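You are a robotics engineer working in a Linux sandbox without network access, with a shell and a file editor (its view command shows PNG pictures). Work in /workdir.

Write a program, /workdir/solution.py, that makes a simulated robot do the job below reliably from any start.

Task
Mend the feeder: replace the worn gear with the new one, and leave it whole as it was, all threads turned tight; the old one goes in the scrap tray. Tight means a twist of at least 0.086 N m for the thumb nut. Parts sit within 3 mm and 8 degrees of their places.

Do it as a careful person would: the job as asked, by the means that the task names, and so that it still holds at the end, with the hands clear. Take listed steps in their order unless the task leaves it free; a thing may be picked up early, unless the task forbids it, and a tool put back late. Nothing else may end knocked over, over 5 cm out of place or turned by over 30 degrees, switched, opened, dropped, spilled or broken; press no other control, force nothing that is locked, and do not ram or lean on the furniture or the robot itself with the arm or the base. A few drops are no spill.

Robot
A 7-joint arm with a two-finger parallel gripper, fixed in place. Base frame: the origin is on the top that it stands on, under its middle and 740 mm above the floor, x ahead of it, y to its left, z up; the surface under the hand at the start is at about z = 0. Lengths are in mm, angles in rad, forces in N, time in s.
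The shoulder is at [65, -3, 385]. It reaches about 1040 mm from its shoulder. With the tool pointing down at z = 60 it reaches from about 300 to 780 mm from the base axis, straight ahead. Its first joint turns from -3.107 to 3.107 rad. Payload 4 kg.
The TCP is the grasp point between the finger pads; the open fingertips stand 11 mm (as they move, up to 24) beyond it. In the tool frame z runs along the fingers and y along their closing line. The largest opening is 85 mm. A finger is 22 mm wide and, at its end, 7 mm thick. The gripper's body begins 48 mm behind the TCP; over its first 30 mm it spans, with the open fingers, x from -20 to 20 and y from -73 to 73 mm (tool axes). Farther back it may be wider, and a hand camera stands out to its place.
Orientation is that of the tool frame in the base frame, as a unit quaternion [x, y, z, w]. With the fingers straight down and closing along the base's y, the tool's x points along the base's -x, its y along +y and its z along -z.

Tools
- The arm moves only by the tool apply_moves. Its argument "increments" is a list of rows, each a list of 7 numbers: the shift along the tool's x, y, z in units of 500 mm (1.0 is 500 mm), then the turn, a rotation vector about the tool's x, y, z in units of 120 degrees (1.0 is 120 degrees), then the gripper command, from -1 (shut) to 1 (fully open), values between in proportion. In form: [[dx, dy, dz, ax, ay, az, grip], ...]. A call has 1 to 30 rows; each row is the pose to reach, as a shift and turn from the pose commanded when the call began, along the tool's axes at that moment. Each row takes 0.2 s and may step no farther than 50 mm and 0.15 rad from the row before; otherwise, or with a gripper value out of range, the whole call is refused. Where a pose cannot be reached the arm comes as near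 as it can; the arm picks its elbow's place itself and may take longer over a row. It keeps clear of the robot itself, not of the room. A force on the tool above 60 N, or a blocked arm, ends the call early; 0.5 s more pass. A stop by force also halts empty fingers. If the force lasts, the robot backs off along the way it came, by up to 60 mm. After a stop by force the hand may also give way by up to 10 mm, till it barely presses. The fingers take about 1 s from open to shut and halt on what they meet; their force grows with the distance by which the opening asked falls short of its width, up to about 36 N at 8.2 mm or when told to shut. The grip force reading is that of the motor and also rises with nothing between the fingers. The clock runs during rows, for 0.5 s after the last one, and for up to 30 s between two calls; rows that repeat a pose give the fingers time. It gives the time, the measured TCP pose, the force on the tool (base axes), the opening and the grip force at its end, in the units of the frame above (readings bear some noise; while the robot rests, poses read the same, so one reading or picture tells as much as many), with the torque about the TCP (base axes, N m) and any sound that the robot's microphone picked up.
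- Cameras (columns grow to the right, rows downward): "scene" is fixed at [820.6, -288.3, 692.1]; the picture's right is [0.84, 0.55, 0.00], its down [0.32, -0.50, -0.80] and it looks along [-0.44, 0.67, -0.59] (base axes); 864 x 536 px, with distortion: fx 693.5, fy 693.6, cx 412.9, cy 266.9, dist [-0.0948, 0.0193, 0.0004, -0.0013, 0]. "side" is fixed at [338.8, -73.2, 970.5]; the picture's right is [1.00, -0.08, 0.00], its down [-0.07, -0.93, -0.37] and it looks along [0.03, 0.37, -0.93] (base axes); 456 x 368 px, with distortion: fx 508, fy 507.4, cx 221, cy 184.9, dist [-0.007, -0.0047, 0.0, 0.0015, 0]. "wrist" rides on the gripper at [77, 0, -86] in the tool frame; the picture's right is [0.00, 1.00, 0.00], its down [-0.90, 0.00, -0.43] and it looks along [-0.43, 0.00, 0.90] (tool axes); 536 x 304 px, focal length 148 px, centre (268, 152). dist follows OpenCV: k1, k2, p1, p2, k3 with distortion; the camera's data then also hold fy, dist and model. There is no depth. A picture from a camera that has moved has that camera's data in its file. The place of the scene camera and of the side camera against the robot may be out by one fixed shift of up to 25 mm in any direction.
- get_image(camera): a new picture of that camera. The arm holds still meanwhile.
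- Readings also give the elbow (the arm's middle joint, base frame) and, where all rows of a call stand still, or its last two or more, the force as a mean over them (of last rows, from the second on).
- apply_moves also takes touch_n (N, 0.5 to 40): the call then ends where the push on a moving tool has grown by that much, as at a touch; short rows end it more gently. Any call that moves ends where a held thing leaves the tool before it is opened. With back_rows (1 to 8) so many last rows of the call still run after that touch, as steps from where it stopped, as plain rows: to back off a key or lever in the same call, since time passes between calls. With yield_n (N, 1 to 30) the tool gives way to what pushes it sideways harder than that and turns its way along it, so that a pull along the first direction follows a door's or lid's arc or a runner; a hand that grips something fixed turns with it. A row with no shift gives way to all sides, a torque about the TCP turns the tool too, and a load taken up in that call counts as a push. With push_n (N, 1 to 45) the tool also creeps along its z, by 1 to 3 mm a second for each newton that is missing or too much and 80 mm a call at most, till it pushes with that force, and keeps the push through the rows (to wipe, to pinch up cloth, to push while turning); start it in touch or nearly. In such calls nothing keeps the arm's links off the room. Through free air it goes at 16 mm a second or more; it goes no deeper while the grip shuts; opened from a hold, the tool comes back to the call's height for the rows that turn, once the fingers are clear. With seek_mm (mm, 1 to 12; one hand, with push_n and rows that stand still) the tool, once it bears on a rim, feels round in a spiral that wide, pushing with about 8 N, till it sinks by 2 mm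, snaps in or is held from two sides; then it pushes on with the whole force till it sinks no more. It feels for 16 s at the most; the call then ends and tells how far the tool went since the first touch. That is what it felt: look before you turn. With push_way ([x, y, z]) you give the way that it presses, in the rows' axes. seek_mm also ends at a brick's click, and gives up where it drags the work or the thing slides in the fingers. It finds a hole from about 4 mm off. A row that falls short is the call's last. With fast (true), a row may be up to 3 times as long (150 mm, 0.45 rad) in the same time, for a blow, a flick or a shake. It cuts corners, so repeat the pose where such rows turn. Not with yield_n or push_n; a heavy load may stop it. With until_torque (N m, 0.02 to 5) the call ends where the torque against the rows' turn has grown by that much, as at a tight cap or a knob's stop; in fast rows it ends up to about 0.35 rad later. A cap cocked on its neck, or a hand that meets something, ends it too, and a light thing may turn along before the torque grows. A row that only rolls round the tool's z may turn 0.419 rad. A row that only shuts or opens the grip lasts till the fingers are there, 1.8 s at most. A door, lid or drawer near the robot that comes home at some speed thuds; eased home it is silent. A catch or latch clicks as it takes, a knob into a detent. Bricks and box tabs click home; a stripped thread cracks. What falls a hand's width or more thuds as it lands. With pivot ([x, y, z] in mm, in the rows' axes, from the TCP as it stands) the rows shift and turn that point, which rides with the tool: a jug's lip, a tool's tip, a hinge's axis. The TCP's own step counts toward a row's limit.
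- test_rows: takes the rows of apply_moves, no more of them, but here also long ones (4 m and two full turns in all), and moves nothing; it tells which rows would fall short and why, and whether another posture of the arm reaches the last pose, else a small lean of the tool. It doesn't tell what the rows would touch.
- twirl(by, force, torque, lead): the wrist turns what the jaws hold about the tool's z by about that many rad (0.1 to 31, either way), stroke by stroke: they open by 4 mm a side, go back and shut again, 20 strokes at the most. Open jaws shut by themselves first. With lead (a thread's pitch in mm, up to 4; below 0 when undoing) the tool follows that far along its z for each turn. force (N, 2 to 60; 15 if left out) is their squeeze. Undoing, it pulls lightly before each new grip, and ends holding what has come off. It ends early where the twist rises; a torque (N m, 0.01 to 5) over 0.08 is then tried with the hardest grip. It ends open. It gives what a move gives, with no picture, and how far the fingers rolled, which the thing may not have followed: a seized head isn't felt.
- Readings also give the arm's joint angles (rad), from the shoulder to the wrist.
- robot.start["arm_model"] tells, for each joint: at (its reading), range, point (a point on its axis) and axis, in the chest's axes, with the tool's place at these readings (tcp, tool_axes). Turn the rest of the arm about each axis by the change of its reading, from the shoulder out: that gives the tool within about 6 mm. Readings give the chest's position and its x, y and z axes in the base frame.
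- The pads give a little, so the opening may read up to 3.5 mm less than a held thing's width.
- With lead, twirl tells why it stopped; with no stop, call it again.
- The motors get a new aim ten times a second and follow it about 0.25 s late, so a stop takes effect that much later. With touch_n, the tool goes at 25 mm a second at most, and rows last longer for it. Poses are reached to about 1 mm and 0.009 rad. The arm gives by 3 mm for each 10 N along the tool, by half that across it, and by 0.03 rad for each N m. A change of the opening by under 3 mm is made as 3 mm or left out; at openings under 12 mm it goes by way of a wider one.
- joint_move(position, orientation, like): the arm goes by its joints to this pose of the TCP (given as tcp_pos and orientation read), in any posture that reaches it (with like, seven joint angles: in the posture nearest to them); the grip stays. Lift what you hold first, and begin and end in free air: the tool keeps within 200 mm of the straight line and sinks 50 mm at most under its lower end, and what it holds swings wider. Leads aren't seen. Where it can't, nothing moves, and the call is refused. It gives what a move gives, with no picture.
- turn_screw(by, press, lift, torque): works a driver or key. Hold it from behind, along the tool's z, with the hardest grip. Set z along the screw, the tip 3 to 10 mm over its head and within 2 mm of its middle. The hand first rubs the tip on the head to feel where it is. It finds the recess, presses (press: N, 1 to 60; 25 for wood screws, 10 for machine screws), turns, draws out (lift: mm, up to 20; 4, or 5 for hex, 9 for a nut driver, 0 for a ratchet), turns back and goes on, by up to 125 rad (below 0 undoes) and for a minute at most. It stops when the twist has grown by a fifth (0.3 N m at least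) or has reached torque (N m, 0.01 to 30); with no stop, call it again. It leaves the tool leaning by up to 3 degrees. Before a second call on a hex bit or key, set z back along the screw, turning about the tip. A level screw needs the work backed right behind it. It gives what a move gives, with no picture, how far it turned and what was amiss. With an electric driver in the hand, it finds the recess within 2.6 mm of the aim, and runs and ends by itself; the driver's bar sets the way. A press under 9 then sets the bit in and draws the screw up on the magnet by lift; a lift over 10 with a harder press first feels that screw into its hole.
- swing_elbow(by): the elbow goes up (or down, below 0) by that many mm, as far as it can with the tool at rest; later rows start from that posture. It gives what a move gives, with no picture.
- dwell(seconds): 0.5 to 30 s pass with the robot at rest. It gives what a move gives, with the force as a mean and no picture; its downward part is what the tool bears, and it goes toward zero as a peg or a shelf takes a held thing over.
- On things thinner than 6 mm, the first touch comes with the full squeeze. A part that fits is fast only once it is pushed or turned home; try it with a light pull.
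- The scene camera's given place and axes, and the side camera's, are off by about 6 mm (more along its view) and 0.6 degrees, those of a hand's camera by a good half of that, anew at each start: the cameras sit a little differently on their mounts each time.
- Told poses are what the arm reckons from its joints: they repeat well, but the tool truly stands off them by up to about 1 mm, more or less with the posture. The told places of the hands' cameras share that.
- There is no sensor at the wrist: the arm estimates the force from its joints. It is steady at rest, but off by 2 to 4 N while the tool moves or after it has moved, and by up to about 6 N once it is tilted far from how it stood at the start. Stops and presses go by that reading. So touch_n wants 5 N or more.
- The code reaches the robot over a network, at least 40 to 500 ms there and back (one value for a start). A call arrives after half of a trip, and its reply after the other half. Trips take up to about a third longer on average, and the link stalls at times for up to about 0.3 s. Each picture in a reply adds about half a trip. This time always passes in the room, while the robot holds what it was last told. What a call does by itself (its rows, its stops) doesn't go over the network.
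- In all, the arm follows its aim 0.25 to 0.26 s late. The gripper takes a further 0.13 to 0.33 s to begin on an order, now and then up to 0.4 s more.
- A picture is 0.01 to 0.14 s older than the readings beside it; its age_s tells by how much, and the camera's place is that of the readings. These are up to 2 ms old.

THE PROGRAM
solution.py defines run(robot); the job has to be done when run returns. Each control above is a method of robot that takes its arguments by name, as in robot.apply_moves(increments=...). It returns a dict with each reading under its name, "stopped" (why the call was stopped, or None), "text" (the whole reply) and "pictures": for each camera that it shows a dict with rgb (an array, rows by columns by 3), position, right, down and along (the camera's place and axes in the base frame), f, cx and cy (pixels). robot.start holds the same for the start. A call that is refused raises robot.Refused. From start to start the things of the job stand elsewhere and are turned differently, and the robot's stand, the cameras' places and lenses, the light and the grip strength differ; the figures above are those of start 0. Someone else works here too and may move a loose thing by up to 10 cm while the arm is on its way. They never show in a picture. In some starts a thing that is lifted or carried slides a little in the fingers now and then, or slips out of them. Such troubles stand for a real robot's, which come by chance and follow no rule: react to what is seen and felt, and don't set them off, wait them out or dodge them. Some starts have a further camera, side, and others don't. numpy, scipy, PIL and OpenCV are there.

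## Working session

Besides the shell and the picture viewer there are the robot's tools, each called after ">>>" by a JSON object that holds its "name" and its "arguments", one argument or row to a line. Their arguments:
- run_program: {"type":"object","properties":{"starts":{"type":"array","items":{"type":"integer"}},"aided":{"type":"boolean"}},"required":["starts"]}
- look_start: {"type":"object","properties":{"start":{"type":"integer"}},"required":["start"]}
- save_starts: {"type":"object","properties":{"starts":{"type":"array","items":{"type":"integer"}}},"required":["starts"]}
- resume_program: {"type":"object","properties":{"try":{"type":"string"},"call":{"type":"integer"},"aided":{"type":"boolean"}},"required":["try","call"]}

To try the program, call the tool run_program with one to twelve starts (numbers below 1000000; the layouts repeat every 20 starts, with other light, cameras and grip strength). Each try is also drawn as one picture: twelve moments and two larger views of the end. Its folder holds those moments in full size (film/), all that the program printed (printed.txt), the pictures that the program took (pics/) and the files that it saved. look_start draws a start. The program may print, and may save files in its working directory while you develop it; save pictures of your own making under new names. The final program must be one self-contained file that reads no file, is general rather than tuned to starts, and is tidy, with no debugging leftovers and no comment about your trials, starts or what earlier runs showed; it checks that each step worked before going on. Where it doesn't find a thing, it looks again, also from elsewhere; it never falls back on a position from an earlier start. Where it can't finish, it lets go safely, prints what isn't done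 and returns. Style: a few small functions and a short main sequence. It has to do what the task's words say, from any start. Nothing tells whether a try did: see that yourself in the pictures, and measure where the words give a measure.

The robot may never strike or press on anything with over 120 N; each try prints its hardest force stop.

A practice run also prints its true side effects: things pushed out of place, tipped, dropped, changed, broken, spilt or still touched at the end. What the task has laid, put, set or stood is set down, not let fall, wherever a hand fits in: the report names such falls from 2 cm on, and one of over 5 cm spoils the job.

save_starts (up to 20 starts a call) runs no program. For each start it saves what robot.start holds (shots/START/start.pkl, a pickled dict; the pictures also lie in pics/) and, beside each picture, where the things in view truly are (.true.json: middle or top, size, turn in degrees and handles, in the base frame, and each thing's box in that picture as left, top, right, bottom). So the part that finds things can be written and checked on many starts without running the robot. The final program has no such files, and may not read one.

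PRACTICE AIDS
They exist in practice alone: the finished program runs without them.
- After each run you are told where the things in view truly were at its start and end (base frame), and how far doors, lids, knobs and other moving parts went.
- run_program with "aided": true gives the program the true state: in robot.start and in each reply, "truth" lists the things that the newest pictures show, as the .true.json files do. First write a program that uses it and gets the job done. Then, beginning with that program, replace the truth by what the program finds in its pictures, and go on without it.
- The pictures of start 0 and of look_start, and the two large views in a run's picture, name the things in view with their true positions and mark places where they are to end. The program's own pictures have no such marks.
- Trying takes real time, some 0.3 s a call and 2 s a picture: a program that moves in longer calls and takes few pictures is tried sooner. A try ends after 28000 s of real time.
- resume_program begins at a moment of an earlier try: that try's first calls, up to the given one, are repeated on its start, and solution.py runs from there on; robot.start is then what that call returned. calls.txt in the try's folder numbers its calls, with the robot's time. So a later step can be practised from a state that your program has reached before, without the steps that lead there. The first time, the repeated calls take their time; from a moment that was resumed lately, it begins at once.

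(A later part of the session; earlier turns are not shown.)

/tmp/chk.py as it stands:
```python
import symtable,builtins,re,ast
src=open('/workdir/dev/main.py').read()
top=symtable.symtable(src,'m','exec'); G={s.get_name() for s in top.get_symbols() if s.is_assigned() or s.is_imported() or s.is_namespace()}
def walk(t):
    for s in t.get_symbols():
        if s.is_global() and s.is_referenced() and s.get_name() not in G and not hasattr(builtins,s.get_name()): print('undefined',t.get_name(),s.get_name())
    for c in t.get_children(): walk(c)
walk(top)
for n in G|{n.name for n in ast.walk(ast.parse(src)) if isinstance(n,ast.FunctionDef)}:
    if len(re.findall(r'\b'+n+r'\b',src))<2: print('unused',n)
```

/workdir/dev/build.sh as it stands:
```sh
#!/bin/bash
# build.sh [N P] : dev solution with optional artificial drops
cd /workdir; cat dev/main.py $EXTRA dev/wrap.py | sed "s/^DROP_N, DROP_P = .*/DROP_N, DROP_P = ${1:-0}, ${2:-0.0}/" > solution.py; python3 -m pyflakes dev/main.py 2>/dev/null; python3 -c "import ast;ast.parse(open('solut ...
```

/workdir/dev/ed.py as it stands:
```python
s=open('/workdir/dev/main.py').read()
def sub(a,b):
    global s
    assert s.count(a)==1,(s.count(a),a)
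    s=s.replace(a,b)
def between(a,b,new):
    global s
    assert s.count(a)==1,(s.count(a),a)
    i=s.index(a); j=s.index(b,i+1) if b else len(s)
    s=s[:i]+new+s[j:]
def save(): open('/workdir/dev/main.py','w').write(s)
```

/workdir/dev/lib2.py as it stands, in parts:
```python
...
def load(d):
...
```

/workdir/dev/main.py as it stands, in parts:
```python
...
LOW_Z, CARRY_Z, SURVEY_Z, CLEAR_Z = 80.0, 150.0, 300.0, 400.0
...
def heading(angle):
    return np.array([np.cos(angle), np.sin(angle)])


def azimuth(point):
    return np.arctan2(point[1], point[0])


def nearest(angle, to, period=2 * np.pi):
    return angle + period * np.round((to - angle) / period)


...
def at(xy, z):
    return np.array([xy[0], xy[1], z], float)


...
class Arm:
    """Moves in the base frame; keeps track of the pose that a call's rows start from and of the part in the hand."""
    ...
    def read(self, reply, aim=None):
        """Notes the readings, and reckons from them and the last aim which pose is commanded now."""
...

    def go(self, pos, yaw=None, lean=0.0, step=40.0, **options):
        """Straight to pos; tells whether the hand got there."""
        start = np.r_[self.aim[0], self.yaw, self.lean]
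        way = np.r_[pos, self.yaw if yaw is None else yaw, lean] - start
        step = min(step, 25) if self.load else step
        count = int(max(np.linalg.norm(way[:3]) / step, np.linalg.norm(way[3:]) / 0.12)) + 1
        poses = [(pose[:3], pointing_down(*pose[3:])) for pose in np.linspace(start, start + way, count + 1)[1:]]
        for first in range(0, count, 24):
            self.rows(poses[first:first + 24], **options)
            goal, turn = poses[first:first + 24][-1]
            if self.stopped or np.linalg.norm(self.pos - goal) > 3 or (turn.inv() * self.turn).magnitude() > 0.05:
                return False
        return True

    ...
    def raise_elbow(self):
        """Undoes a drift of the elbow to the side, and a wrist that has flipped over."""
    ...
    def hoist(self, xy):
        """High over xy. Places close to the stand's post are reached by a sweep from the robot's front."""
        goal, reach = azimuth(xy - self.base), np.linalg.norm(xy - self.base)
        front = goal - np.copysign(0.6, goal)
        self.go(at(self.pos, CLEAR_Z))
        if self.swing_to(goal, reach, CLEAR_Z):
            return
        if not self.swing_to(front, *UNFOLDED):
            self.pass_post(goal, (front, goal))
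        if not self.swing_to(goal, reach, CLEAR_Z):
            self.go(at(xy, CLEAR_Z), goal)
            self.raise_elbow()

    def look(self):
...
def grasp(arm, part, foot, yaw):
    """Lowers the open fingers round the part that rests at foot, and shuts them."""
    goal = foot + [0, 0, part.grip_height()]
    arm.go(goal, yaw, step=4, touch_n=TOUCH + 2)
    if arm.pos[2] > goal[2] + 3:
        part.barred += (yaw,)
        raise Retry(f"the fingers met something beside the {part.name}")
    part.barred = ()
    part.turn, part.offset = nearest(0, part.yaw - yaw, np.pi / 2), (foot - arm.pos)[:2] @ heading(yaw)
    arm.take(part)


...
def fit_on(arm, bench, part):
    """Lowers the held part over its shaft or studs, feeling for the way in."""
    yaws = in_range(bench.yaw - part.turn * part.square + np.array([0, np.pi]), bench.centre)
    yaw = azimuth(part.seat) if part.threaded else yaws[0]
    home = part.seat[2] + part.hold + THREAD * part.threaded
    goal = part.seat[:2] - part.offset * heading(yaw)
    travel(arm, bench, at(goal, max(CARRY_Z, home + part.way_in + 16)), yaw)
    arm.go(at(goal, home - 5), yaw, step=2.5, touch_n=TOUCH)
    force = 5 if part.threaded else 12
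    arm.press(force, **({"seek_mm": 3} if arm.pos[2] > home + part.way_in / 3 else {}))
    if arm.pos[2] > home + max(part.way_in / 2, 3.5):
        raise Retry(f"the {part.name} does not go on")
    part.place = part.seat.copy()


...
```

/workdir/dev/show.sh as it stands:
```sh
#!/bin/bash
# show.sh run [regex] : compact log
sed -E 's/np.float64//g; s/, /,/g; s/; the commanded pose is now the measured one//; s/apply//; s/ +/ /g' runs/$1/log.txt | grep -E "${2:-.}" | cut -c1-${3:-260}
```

>>> {"name": "run_program", "arguments": {
  "starts": [122,182],
  "aided": true
}}

```text
start 122: the program ran to its end; ended at 42 s after 18 calls; force stops 0; side effects: none; picture: runs/041_start122/film.png
truly, at the start (base frame, mm): new gear middle [124.0, 350.0, 8.0], turned -2.0 degrees; cooling fan middle [7.0, 431.0, 81.0], turned 45.0 degrees; thumb nut middle [7.0, 453.0, 98.0], turned 45.0 degrees; thumb nut middle [7.0, 409.0, 98.0], turned 45.0 degrees; scrap tray top [67.0, 640.0, 4.0], turned 45.0 degrees; leaflet middle [-276.0, 449.0, 133.0], turned 60.0 degrees; scrap tray middle [67.0, 640.0, 13.0], turned 45.0 degrees
truly, at the end (base frame, mm): new gear middle [124.0, 350.0, 8.0], turned -2.0 degrees; cooling fan middle [7.0, 431.0, 81.0], turned 45.0 degrees; thumb nut middle [7.0, 453.0, 98.0], turned 45.0 degrees; thumb nut middle [7.0, 409.0, 98.0], turned 45.0 degrees; scrap tray top [67.0, 640.0, 4.0], turned 45.0 degrees; scrap tray middle [67.0, 640.0, 13.0], turned 45.0 degrees; leaflet middle [-276.0, 449.0, 133.0], turned 60.0 degrees
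start [-109.  473.  337.] [ 35. 212. 748.] [ 1.71  0.54 -0.33  1.39  0.18  1.24  1.09] 
rise [-109.  473.  400.] [ 49. 204. 753.] [ 1.65  0.51 -0.45  1.25  0.22  1.43  1.06] 
swing -20 [-109.  473.  400.] [ 93. 233. 734.] [ 1.46  0.6  -0.84  1.24  0.44  1.48  0.89] 
rise [-109.  473.  400.] [ 93. 232. 734.] [ 1.46  0.6  -0.84  1.24  0.44  1.48  0.89] 
True
front [249. 352. 480.] [106.  72. 797.] [ 1.06  0.2  -0.01  1.39  0.    1.55 -0.  ] 
sweep [  7. 430. 400.] [ 92. 135. 782.] [ 1.38  0.34 -0.44  1.5   0.15  1.33 -0.14] 
swing -20 [  8. 429. 399.] [148. 154. 766.] [ 1.09  0.45 -0.91  1.49  0.35  1.38 -0.34] 
sweep [  6. 431. 400.] [148. 156. 766.] [ 1.1   0.45 -0.91  1.48  0.36  1.38 -0.34] 
down [ 12. 353. 310.] [144. 117. 780.] [ 1.    0.36 -0.92  1.91  0.34  1.03 -0.39] 
turn [  6. 431. 219.] [ 72. 215. 746.] [ 1.54  0.54 -0.22  1.81  0.16  0.81 -2.38] 
low [  7. 432. 140.] [ 66. 266. 711.] [ 1.57  0.69 -0.17  1.88  0.19  0.59 -2.4 ] 
swing -20 [  6. 431. 140.] [125. 276. 696.] [ 1.36  0.74 -0.49  1.87  0.55  0.66 -2.72] 
swing 300 [  6. 431. 140.] [ 67. 266. 711.] [ 1.57  0.69 -0.18  1.88  0.2   0.59 -2.41] out of reach, approached as far as the arm can: row 1
turn [  8. 431. 140.] [169. 284. 676.] [ 1.23  0.82 -0.72  1.87  0.78  0.75 -0.84] 
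swing 15 [  8. 431. 140.] [151. 280. 685.] [ 1.28  0.78 -0.63  1.88  0.7   0.71 -0.77] 
swing 300 [  8. 431. 140.] [ 64. 265. 711.] [ 1.58  0.68 -0.17  1.89  0.2   0.58 -0.32] out of reach, approached as far as the arm can: row 1
turn [  6. 431. 140.] [167. 284. 676.] [ 1.23  0.82 -0.71  1.87  0.77  0.75  1.27] 
swing 15 [  6. 431. 140.] [148. 280. 686.] [ 1.29  0.78 -0.61  1.87  0.68  0.7   1.34] 
swing 300 [  6. 431. 140.] [ 52. 264. 712.] [ 1.62  0.68 -0.1   1.89  0.13  0.58  1.84] out of reach, approached as far as the arm can: row 1

start 182: the program ran to its end; ended at 37 s after 18 calls; force stops 0; side effects: none; picture: runs/041_start182/film.png
truly, at the start (base frame, mm): new gear middle [124.0, 350.0, 8.0], turned -2.0 degrees; cooling fan middle [7.0, 431.0, 81.0], turned 45.0 degrees; thumb nut middle [7.0, 453.0, 98.0], turned 45.0 degrees; thumb nut middle [7.0, 409.0, 98.0], turned 45.0 degrees; scrap tray top [67.0, 640.0, 4.0], turned 45.0 degrees; leaflet middle [-276.0, 449.0, 133.0], turned 60.0 degrees; scrap tray middle [67.0, 640.0, 13.0], turned 45.0 degrees
truly, at the end (base frame, mm): new gear middle [124.0, 350.0, 8.0], turned -2.0 degrees; cooling fan middle [7.0, 431.0, 81.0], turned 45.0 degrees; thumb nut middle [7.0, 453.0, 98.0], turned 45.0 degrees; thumb nut middle [7.0, 409.0, 98.0], turned 45.0 degrees; scrap tray top [67.0, 640.0, 4.0], turned 45.0 degrees; scrap tray middle [67.0, 640.0, 13.0], turned 45.0 degrees; leaflet middle [-276.0, 449.0, 133.0], turned 60.0 degrees
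start [-110.  472.  301.] [ 28. 221. 741.] [ 1.74  0.56 -0.28  1.46  0.17  1.14  1.09] 
rise [-110.  472.  400.] [ 55. 207. 751.] [ 1.63  0.52 -0.5   1.25  0.25  1.43  1.03] 
swing -20 [-110.  472.  400.] [ 89. 230. 736.] [ 1.48  0.59 -0.81  1.24  0.42  1.48  0.9 ] 
rise [-110.  472.  400.] [ 89. 230. 736.] [ 1.48  0.59 -0.81  1.24  0.42  1.48  0.9 ] 
True
front [248. 352. 480.] [106.  71. 797.] [ 1.06  0.2  -0.01  1.39  0.    1.54  0.  ] 
sweep [  8. 431. 400.] [ 92. 138. 781.] [ 1.38  0.35 -0.43  1.48  0.14  1.34 -0.15] 
swing -20 [  8. 431. 400.] [146. 156. 766.] [ 1.11  0.45 -0.88  1.48  0.34  1.39 -0.32] 
sweep [  7. 430. 400.] [144. 154. 767.] [ 1.12  0.44 -0.88  1.48  0.35  1.38 -0.34] 
down [ 12. 353. 310.] [145. 119. 779.] [ 1.    0.37 -0.92  1.91  0.34  1.03 -0.39] 
turn [  7. 432. 220.] [ 72. 214. 747.] [ 1.54  0.54 -0.22  1.82  0.16  0.8  -2.39] 
low [  7. 432. 140.] [ 63. 266. 711.] [ 1.58  0.69 -0.16  1.88  0.19  0.58 -2.41] 
swing -20 [  7. 432. 140.] [125. 276. 696.] [ 1.36  0.74 -0.5   1.88  0.56  0.66 -2.75] 
swing 300 [  7. 432. 140.] [ 67. 266. 711.] [ 1.56  0.69 -0.19  1.88  0.22  0.59 -2.44] out of reach, approached as far as the arm can: row 1
turn [  7. 431. 140.] [169. 285. 675.] [ 1.23  0.82 -0.72  1.87  0.77  0.76 -0.83] 
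swing 15 [  7. 431. 140.] [153. 281. 684.] [ 1.28  0.79 -0.64  1.87  0.7   0.72 -0.76] 
swing 300 [  7. 431. 140.] [ 74. 268. 709.] [ 1.54  0.7  -0.22  1.88  0.26  0.6  -0.37] out of reach, approached as far as the arm can: row 1
turn [  8. 431. 140.] [178. 284. 672.] [ 1.2   0.83 -0.75  1.88  0.81  0.76  1.24] 
swing 15 [  7. 431. 140.] [158. 280. 683.] [ 1.26  0.79 -0.66  1.88  0.72  0.72  1.32] 
swing 300 [  7. 431. 140.] [ 86. 268. 708.] [ 1.5   0.7  -0.28  1.88  0.32  0.6   1.68] out of reach, approached as far as the arm can: row 1
```

```bash
cd /workdir/dev; cat > /tmp/e.py <<'EOF'
from ed import *
sub('''    def go(self, pos, yaw=None, lean=0.0, step=40.0, **options):
        """Straight to pos; tells whether the hand got there."""
''','''    def go(self, pos, yaw=None, lean=0.0, step=40.0, dodges=2, **options):
        """Straight to pos; tells whether the hand got there. The elbow dodges the stand's post if that stops it."""
''')
sub('''            goal, turn = poses[first:first + 24][-1]
''','''            if dodges and "robot's body" in (self.stopped or ""):
                self.read(self.robot.swing_elbow(by=-20))
                return self.go(pos, yaw, lean, step, dodges - 1, **options)
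            goal, turn = poses[first:first + 24][-1]
''')
sub('''            self.go(at(xy, CLEAR_Z), goal)
            self.raise_elbow()
''','''            self.go(at(xy, CLEAR_Z), goal)
''')
save()
EOF
PYTHONPATH=. python3 /tmp/e.py; cd ..; awk 'length>120' dev/main.py; cat > dev/x13.py <<'EOF'


_hoist = Arm.hoist
def hoist(self, xy):
    if not hasattr(self, 'once'):
        self.once = self.go(at(self.pos, CLEAR_Z), step=8)
    _hoist(self, xy)
Arm.hoist = hoist
EOF
EXTRA=dev/x13.py dev/build.sh 0 0
```

```text
(no output)
```

>>> {"name": "run_program", "arguments": {
  "starts": [122,182,22,82],
  "aided": true
}}

```text
start 122: the program ran to its end; ended at 1197 s after 221 calls; force stops 0; side effects: none; picture: runs/042_start122/film.png
truly, at the start (base frame, mm): new gear middle [124.0, 350.0, 8.0], turned -2.0 degrees; cooling fan middle [7.0, 431.0, 81.0], turned 45.0 degrees; thumb nut middle [7.0, 453.0, 98.0], turned 45.0 degrees; thumb nut middle [7.0, 409.0, 98.0], turned 45.0 degrees; scrap tray top [67.0, 640.0, 4.0], turned 45.0 degrees; leaflet middle [-276.0, 449.0, 133.0], turned 60.0 degrees; scrap tray middle [67.0, 640.0, 13.0], turned 45.0 degrees
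truly, at the end (base frame, mm): new gear middle [7.0, 432.0, 59.0], turned -151.0 degrees; cooling fan middle [7.0, 431.0, 80.0], turned 45.0 degrees; thumb nut middle [7.0, 453.0, 98.0], turned -151.0 degrees; thumb nut middle [7.0, 409.0, 98.0], turned -153.0 degrees; worn gear middle [68.0, 639.0, 12.0], turned 135.0 degrees; scrap tray top [67.0, 640.0, 4.0], turned 45.0 degrees; leaflet middle [-276.0, 449.0, 133.0], turned 60.0 degrees; scrap tray middle [67.0, 640.0, 13.0], turned 45.0 degrees
Again: the fan is not in the fingers.
The feeder is mended.

start 182: the program ran to its end; ended at 1099 s after 201 calls; force stops 0; side effects: none; picture: runs/042_start182/film.png
truly, at the start (base frame, mm): new gear middle [124.0, 350.0, 8.0], turned -2.0 degrees; cooling fan middle [7.0, 431.0, 81.0], turned 45.0 degrees; thumb nut middle [7.0, 453.0, 98.0], turned 45.0 degrees; thumb nut middle [7.0, 409.0, 98.0], turned 45.0 degrees; scrap tray top [67.0, 640.0, 4.0], turned 45.0 degrees; leaflet middle [-276.0, 449.0, 133.0], turned 60.0 degrees; scrap tray middle [67.0, 640.0, 13.0], turned 45.0 degrees
truly, at the end (base frame, mm): new gear middle [7.0, 431.0, 59.0], turned -152.0 degrees; cooling fan middle [7.0, 432.0, 80.0], turned 45.0 degrees; thumb nut middle [7.0, 453.0, 98.0], turned 161.0 degrees; thumb nut middle [7.0, 409.0, 98.0], turned -155.0 degrees; worn gear middle [67.0, 639.0, 12.0], turned 135.0 degrees; scrap tray top [67.0, 640.0, 4.0], turned 45.0 degrees; leaflet middle [-276.0, 449.0, 133.0], turned 60.0 degrees; scrap tray middle [67.0, 640.0, 13.0], turned 45.0 degrees
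The feeder is mended.

start 22: the program ran to its end; ended at 1083 s after 201 calls; force stops 0; side effects: none; picture: runs/042_start22/film.png
truly, at the start (base frame, mm): new gear middle [124.0, 350.0, 8.0], turned -2.0 degrees; cooling fan middle [7.0, 431.0, 81.0], turned 45.0 degrees; thumb nut middle [7.0, 453.0, 98.0], turned 45.0 degrees; thumb nut middle [7.0, 409.0, 98.0], turned 45.0 degrees; scrap tray top [67.0, 640.0, 4.0], turned 45.0 degrees
truly, at the end (base frame, mm): new gear middle [7.0, 431.0, 59.0], turned -152.0 degrees; cooling fan middle [7.0, 432.0, 80.0], turned 45.0 degrees; thumb nut middle [7.0, 453.0, 98.0], turned -147.0 degrees; thumb nut middle [7.0, 409.0, 98.0], turned -174.0 degrees; worn gear middle [68.0, 639.0, 12.0], turned 135.0 degrees; scrap tray top [67.0, 641.0, 4.0], turned 45.0 degrees; leaflet middle [-276.0, 449.0, 133.0], turned 60.0 degrees; scrap tray middle [67.0, 641.0, 13.0], turned 45.0 degrees
The feeder is mended.

start 82: the program ran to its end; ended at 1147 s after 220 calls; force stops 0; side effects: none; picture: runs/042_start82/film.png
truly, at the start (base frame, mm): new gear middle [124.0, 350.0, 8.0], turned -2.0 degrees; cooling fan middle [7.0, 431.0, 81.0], turned 45.0 degrees; thumb nut middle [7.0, 453.0, 98.0], turned 45.0 degrees; thumb nut middle [7.0, 409.0, 98.0], turned 45.0 degrees; scrap tray top [67.0, 640.0, 4.0], turned 45.0 degrees; leaflet middle [-276.0, 449.0, 133.0], turned 60.0 degrees
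truly, at the end (base frame, mm): new gear middle [7.0, 432.0, 59.0], turned -150.0 degrees; cooling fan middle [6.0, 431.0, 80.0], turned 44.0 degrees; thumb nut middle [7.0, 453.0, 98.0], turned -155.0 degrees; thumb nut middle [7.0, 409.0, 98.0], turned -161.0 degrees; worn gear middle [68.0, 640.0, 12.0], turned 135.0 degrees; scrap tray top [67.0, 640.0, 4.0], turned 45.0 degrees; leaflet middle [-276.0, 449.0, 133.0], turned 60.0 degrees; scrap tray middle [67.0, 640.0, 13.0], turned 45.0 degrees
Again: the fan is not in the fingers.
The feeder is mended.
```

```bash
cd /workdir; for s in 122 182 22 82; do echo == $s; dev/show.sh 042_start$s "robot's body|leant|swing0" 200 | sed -E 's/ tl\[[^]]*\]//; s/ F\[[^]]*\] Tz[-0-9.]+//' | grep -v "'by': 300" | head -30; done
```

```text
== 122
 1 8 hoist<feeder_sightings<measure_feeder t1 p[-108.6,472.5,336.8] y180.0 w85.1/0 j3 -0.3 j7 1.1 STOP stopped in row 2: the arm was blocked (arm near the robot's body
 2 swing0 hoist<feeder_sightings<measure_feeder t3 p[-108.6,472.7,337.0] y180.0 w85.1/0 j3 -0.7 j7 0.9 {'by': -20} 
 10 19 measure_feeder<map_bench t19 p[9.7,381.6,276.4] y49.4 w85.1/0 j3 -0.2 j7 -0.9 STOP stopped in row 9: the arm was blocked (arm near the robot's body)
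 11 swing0 measure_feeder<map_bench t21 p[9.9,381.6,276.4] y49.4 w85.1/0 j3 -0.8 j7 -1.2 {'by': -20} 
== 182
== 22
== 82
```

```bash
cd /workdir; cp dev/main.py solution.py; cp dev/main.py dev/final_v2.py; python3 /tmp/chk.py; grep -nE "truth|open\(|pickle|note\(" solution.py
```

```text
unused run
```

>>> {"name": "run_program", "arguments": {
  "starts": [3000,3001,3002,3003,3004,3005,3006,3007,3008,3009]
}}

```text
start 3000: the program ran to its end; ended at 1083 s after 199 calls; force stops 0; side effects: none; picture: runs/043_start3000/film.png
truly, at the start (base frame, mm): new gear middle [573.0, 242.0, 8.0], turned 66.0 degrees; cooling fan middle [460.0, 300.0, 81.0], turned 0.0 degrees; thumb nut middle [476.0, 315.0, 98.0], turned 0.0 degrees; thumb nut middle [445.0, 284.0, 98.0], turned 0.0 degrees; worn gear middle [460.0, 300.0, 59.0], turned 0.0 degrees; scrap tray top [625.0, 380.0, 4.0], turned 165.0 degrees
truly, at the end (base frame, mm): new gear middle [460.0, 300.0, 59.0], turned 1.0 degrees; cooling fan middle [461.0, 299.0, 80.0], turned 0.0 degrees; thumb nut middle [476.0, 315.0, 98.0], turned -172.0 degrees; thumb nut middle [445.0, 284.0, 98.0], turned 22.0 degrees; worn gear middle [625.0, 379.0, 12.0], turned 75.0 degrees; scrap tray top [626.0, 380.0, 4.0], turned 165.0 degrees; scrap tray middle [626.0, 380.0, 13.0], turned 165.0 degrees; leaflet middle [252.0, 514.0, 133.0], turned -6.0 degrees
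The feeder is mended.

start 3001: the program ran to its end; ended at 1143 s after 210 calls; force stops 0; side effects: none; picture: runs/043_start3001/film.png
truly, at the start (base frame, mm): new gear middle [428.0, 386.0, 8.0], turned 64.0 degrees; cooling fan middle [410.0, 300.0, 81.0], turned 0.0 degrees; thumb nut middle [426.0, 315.0, 98.0], turned 0.0 degrees; thumb nut middle [395.0, 284.0, 98.0], turned 0.0 degrees; worn gear middle [410.0, 300.0, 59.0], turned 0.0 degrees; scrap tray top [522.0, 399.0, 4.0], turned -162.0 degrees; leaflet middle [310.0, 579.0, 133.0], turned 0.0 degrees
truly, at the end (base frame, mm): new gear middle [410.0, 300.0, 59.0], turned -9.0 degrees; cooling fan middle [410.0, 300.0, 80.0], turned -179.0 degrees; thumb nut middle [426.0, 315.0, 98.0], turned 142.0 degrees; thumb nut middle [395.0, 284.0, 98.0], turned 18.0 degrees; worn gear middle [523.0, 398.0, 12.0], turned -75.0 degrees; scrap tray top [522.0, 399.0, 4.0], turned -162.0 degrees; scrap tray middle [522.0, 399.0, 13.0], turned -162.0 degrees; leaflet middle [310.0, 579.0, 133.0], turned 0.0 degrees
Again: the fan has moved.
The feeder is mended.

start 3002: the program ran to its end; ended at 1114 s after 203 calls; force stops 0; side effects: none; picture: runs/043_start3002/film.png
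truly, at the start (base frame, mm): new gear middle [124.0, 350.0, 8.0], turned -2.0 degrees; cooling fan middle [7.0, 431.0, 81.0], turned 45.0 degrees; thumb nut middle [7.0, 453.0, 98.0], turned 45.0 degrees; thumb nut middle [7.0, 409.0, 98.0], turned 45.0 degrees; scrap tray top [67.0, 640.0, 4.0], turned 45.0 degrees; leaflet middle [-276.0, 449.0, 133.0], turned 60.0 degrees
truly, at the end (base frame, mm): new gear middle [7.0, 432.0, 59.0], turned -151.0 degrees; cooling fan middle [7.0, 432.0, 80.0], turned 45.0 degrees; thumb nut middle [7.0, 453.0, 98.0], turned -144.0 degrees; thumb nut middle [7.0, 409.0, 98.0], turned -163.0 degrees; worn gear middle [67.0, 640.0, 12.0], turned 135.0 degrees; scrap tray top [67.0, 641.0, 4.0], turned 45.0 degrees; leaflet middle [-276.0, 449.0, 133.0], turned 60.0 degrees; scrap tray middle [67.0, 641.0, 13.0], turned 45.0 degrees
The feeder is mended.

start 3003: the program ran to its end; ended at 1084 s after 199 calls; force stops 0; side effects: none; picture: runs/043_start3003/film.png
truly, at the start (base frame, mm): new gear middle [161.0, 439.0, 8.0], turned -26.0 degrees; cooling fan middle [148.0, 573.0, 81.0], turned 45.0 degrees; thumb nut middle [148.0, 595.0, 98.0], turned 45.0 degrees; thumb nut middle [148.0, 551.0, 98.0], turned 45.0 degrees; scrap tray top [319.0, 610.0, 4.0], turned -71.0 degrees; leaflet middle [-137.0, 580.0, 133.0], turned 31.0 degrees
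truly, at the end (base frame, mm): new gear middle [148.0, 573.0, 59.0], turned 0.0 degrees; cooling fan middle [149.0, 573.0, 80.0], turned 45.0 degrees; thumb nut middle [148.0, 595.0, 98.0], turned -119.0 degrees; thumb nut middle [148.0, 551.0, 98.0], turned -101.0 degrees; worn gear middle [318.0, 613.0, 12.0], turned 15.0 degrees; scrap tray top [320.0, 610.0, 4.0], turned -71.0 degrees; scrap tray middle [320.0, 610.0, 13.0], turned -71.0 degrees; leaflet middle [-137.0, 580.0, 133.0], turned 31.0 degrees
The feeder is mended.

start 3004: the program ran to its end; ended at 1081 s after 199 calls; force stops 0; side effects: none; picture: runs/043_start3004/film.png
truly, at the start (base frame, mm): new gear middle [654.0, 258.0, 8.0], turned 81.0 degrees; cooling fan middle [510.0, 300.0, 81.0], turned 0.0 degrees; thumb nut middle [526.0, 315.0, 98.0], turned 0.0 degrees; thumb nut middle [494.0, 284.0, 98.0], turned 0.0 degrees; scrap tray top [651.0, 393.0, 4.0], turned 122.0 degrees; leaflet middle [330.0, 554.0, 133.0], turned 3.0 degrees
truly, at the end (base frame, mm): new gear middle [510.0, 300.0, 59.0], turned 0.0 degrees; cooling fan middle [510.0, 299.0, 80.0], turned 0.0 degrees; thumb nut middle [526.0, 315.0, 98.0], turned -176.0 degrees; thumb nut middle [494.0, 284.0, 98.0], turned 173.0 degrees; worn gear middle [643.0, 387.0, 12.0], turned 30.0 degrees; scrap tray top [651.0, 393.0, 4.0], turned 122.0 degrees; scrap tray middle [651.0, 393.0, 13.0], turned 122.0 degrees; leaflet middle [330.0, 554.0, 133.0], turned 3.0 degrees
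The feeder is mended.

start 3005: the program ran to its end; ended at 1063 s after 208 calls; force stops 0; side effects: none; picture: runs/043_start3005/film.png
truly, at the start (base frame, mm): new gear middle [734.0, 272.0, 8.0], turned 114.0 degrees; cooling fan middle [460.0, 250.0, 81.0], turned 0.0 degrees; thumb nut middle [476.0, 265.0, 98.0], turned 0.0 degrees; thumb nut middle [444.0, 234.0, 98.0], turned 0.0 degrees; scrap tray top [523.0, 141.0, 4.0], turned 107.0 degrees; scrap tray middle [523.0, 141.0, 13.0], turned 107.0 degrees; leaflet middle [471.0, 472.0, 133.0], turned 13.0 degrees
truly, at the end (base frame, mm): new gear middle [460.0, 250.0, 59.0], turned 134.0 degrees; cooling fan middle [460.0, 250.0, 80.0], turned 1.0 degrees; thumb nut middle [475.0, 265.0, 98.0], turned -122.0 degrees; thumb nut middle [445.0, 235.0, 98.0], turned -20.0 degrees; worn gear middle [524.0, 141.0, 12.0], turned 15.0 degrees; scrap tray top [523.0, 141.0, 4.0], turned 107.0 degrees; scrap tray middle [523.0, 141.0, 13.0], turned 107.0 degrees; leaflet middle [471.0, 472.0, 133.0], turned 13.0 degrees
Again: the new gear has moved.
The feeder is mended.

start 3006: the program ran to its end; ended at 1067 s after 198 calls; force stops 0; side effects: none; picture: runs/043_start3006/film.png
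truly, at the start (base frame, mm): new gear middle [493.0, -180.0, 8.0], turned 10.0 degrees; cooling fan middle [537.0, -113.0, 81.0], turned -45.0 degrees; thumb nut middle [559.0, -113.0, 98.0], turned -45.0 degrees; thumb nut middle [516.0, -113.0, 98.0], turned -45.0 degrees; scrap tray top [554.0, -272.0, 4.0], turned 27.0 degrees
truly, at the end (base frame, mm): new gear middle [538.0, -113.0, 59.0], turned 90.0 degrees; cooling fan middle [538.0, -113.0, 80.0], turned -45.0 degrees; thumb nut middle [559.0, -113.0, 98.0], turned 170.0 degrees; thumb nut middle [516.0, -113.0, 98.0], turned -128.0 degrees; worn gear middle [555.0, -273.0, 12.0], turned -60.0 degrees; scrap tray top [554.0, -272.0, 4.0], turned 27.0 degrees; scrap tray middle [554.0, -272.0, 13.0], turned 27.0 degrees; leaflet middle [638.0, 117.0, 133.0], turned -40.0 degrees
The feeder is mended.

start 3007: the program ran to its end; ended at 1082 s after 210 calls; force stops 0; side effects: none; picture: runs/043_start3007/film.png
truly, at the start (base frame, mm): new gear middle [603.0, 181.0, 8.0], turned -64.0 degrees; cooling fan middle [510.0, 250.0, 81.0], turned 0.0 degrees; thumb nut middle [526.0, 265.0, 98.0], turned 0.0 degrees; thumb nut middle [495.0, 234.0, 98.0], turned 0.0 degrees; scrap tray top [662.0, 346.0, 4.0], turned 82.0 degrees; leaflet middle [339.0, 475.0, 133.0], turned 7.0 degrees
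truly, at the end (base frame, mm): new gear middle [510.0, 250.0, 59.0], turned -91.0 degrees; cooling fan middle [511.0, 250.0, 80.0], turned 0.0 degrees; thumb nut middle [526.0, 265.0, 98.0], turned 171.0 degrees; thumb nut middle [495.0, 234.0, 98.0], turned 178.0 degrees; worn gear middle [663.0, 346.0, 12.0], turned 0.0 degrees; scrap tray top [662.0, 346.0, 4.0], turned 82.0 degrees; scrap tray middle [662.0, 346.0, 13.0], turned 82.0 degrees; leaflet middle [339.0, 475.0, 133.0], turned 7.0 degrees
Again: the new gear has moved.
The feeder is mended.

start 3008: the program ran to its end; ended at 1085 s after 195 calls; force stops 0; side effects: none; picture: runs/043_start3008/film.png
truly, at the start (base frame, mm): new gear middle [639.0, -305.0, 8.0], turned 89.0 degrees; cooling fan middle [573.0, -148.0, 81.0], turned -45.0 degrees; thumb nut middle [595.0, -148.0, 98.0], turned -45.0 degrees; thumb nut middle [551.0, -148.0, 98.0], turned -45.0 degrees; scrap tray top [735.0, -190.0, 4.0], turned 123.0 degrees; leaflet middle [583.0, 123.0, 133.0], turned -42.0 degrees
truly, at the end (base frame, mm): new gear middle [573.0, -149.0, 59.0], turned 13.0 degrees; cooling fan middle [573.0, -149.0, 80.0], turned -44.0 degrees; thumb nut middle [595.0, -148.0, 98.0], turned 125.0 degrees; thumb nut middle [551.0, -148.0, 98.0], turned -82.0 degrees; worn gear middle [726.0, -190.0, 12.0], turned 30.0 degrees; scrap tray top [735.0, -190.0, 4.0], turned 123.0 degrees; scrap tray middle [735.0, -190.0, 13.0], turned 123.0 degrees; leaflet middle [583.0, 123.0, 133.0], turned -42.0 degrees
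The feeder is mended.

start 3009: the program ran to its end; ended at 1113 s after 197 calls; force stops 0; side effects: none; picture: runs/043_start3009/film.png
truly, at the start (base frame, mm): new gear middle [608.0, -213.0, 8.0], turned -75.0 degrees; cooling fan middle [537.0, -184.0, 81.0], turned -45.0 degrees; thumb nut middle [559.0, -184.0, 98.0], turned -45.0 degrees; thumb nut middle [516.0, -184.0, 98.0], turned -45.0 degrees; scrap tray top [746.0, -244.0, 4.0], turned -45.0 degrees; scrap tray middle [746.0, -244.0, 13.0], turned -45.0 degrees; leaflet middle [549.0, 116.0, 133.0], turned -36.0 degrees
truly, at the end (base frame, mm): new gear middle [538.0, -184.0, 59.0], turned -90.0 degrees; cooling fan middle [538.0, -184.0, 80.0], turned -45.0 degrees; thumb nut middle [559.0, -184.0, 98.0], turned -31.0 degrees; thumb nut middle [516.0, -184.0, 98.0], turned 84.0 degrees; worn gear middle [732.0, -240.0, 12.0], turned 45.0 degrees; scrap tray top [746.0, -244.0, 4.0], turned -45.0 degrees; scrap tray middle [746.0, -244.0, 13.0], turned -45.0 degrees; leaflet middle [549.0, 116.0, 133.0], turned -36.0 degrees
The feeder is mended.
```

```bash
cd /workdir/dev; cat > /tmp/e.py <<'EOF'
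from ed import *
sub("nearest(0, part.yaw - yaw, np.pi / 2), (foot - arm.pos)[:2] @ heading(yaw)","part.yaw - yaw, (foot - arm.pos)[:2] @ heading(yaw)")
sub('''    """Lowers the held part over its shaft or studs, feeling for the way in."""
''','''    """Lowers the held part over its shaft or studs, feeling for the way in; the fan's fins run as they did."""
''')
save()
EOF
PYTHONPATH=. python3 /tmp/e.py; cd ..; grep -n "\.turn\b" dev/main.py | grep -v "self.turn"; python3 - <<'EOF'
import sys; sys.path.insert(0,'/workdir/dev')
import main as M, numpy as np
print(M.nearest(0, 1.7, np.pi/2), M.nearest(1.7, 0, np.pi/2))
EOF
```

```text
524:            lost.place, lost.yaw = at(self.pos, 0), self.yaw + lost.turn
808:    part.turn, part.offset = part.yaw - yaw, (foot - arm.pos)[:2] @ heading(yaw)
854:    part.place, part.yaw = at(arm.pos, foot[2]), yaw + part.turn
968:    yaws = in_range(bench.yaw - part.turn * part.square + np.array([0, np.pi]), bench.centre)
1.5707963267948966 0.1292036732051034
```

```bash
cd /workdir; cp dev/final_v2.py dev/main.py; cmp dev/main.py solution.py && echo same; python3 - <<'EOF'
import json,glob,numpy as np,cv2,sys
sys.path.insert(0,'dev'); import main as M
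fs=sorted(glob.glob('runs/043_start3001/pics/*_wrist.json'))
ims=[]
for f in fs:
    j=json.load(open(f)); r=np.array(j['right']); 
    print(f[-14:-11],np.round(j['position']).tolist(),round(np.degrees(M.nearest(M.azimuth(r)+np.pi/2,0.6))),end=' | ')
EOF
```

```text
same
000 [94.0, 427.0, 414.0] 180 | 004 [474.0, 326.0, 486.0] 38 | 006 [413.0, 300.0, 396.0] 38 | 010 [420.0, 223.0, 226.0] -84 | 012 [414.0, 288.0, 225.0] -84 | 015 [475.0, 345.0, 226.0] 36 | 017 [423.0, 307.0, 226.0] 36 | 020 [341.0, 331.0, 226.0] 156 | 022 [401.0, 304.0, 225.0] 156 | 026 [406.0, 322.0, 386.0] 97 | 028 [428.0, 314.0, 386.0] 36 | 031 [431.0, 290.0, 385.0] -24 | 049 [536.0, 238.0, 165.0] 37 | 072 [422.0, 231.0, 165.0] 36 | 087 [374.0, 351.0, 165.0] 0 | 102 [522.0, 406.0, 236.0] 0 | 112 [523.0, 399.0, 196.0] -14 | 114 [425.0, 386.0, 196.0] -14 | 117 [447.0, 460.0, 145.0] 75 | 137 [410.0, 300.0, 236.0] 0 | 139 [296.0, 351.0, 196.0] 0 | 142 [245.0, 408.0, 139.0] 132 | 150 [298.0, 351.0, 195.0] 50 | 152 [291.0, 434.0, 196.0] 50 | 154 [297.0, 432.0, 195.0] 50 | 157 [349.0, 374.0, 140.0] -48 | 176 [412.0, 300.0, 236.0] 0 | 179 [474.0, 193.0, 195.0] 0 | 182 [547.0, 212.0, 142.0] 15 | 202 [360.0, 187.0, 196.0] 127 | 205 [320.0, 253.0, 142.0] 120 | 
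```

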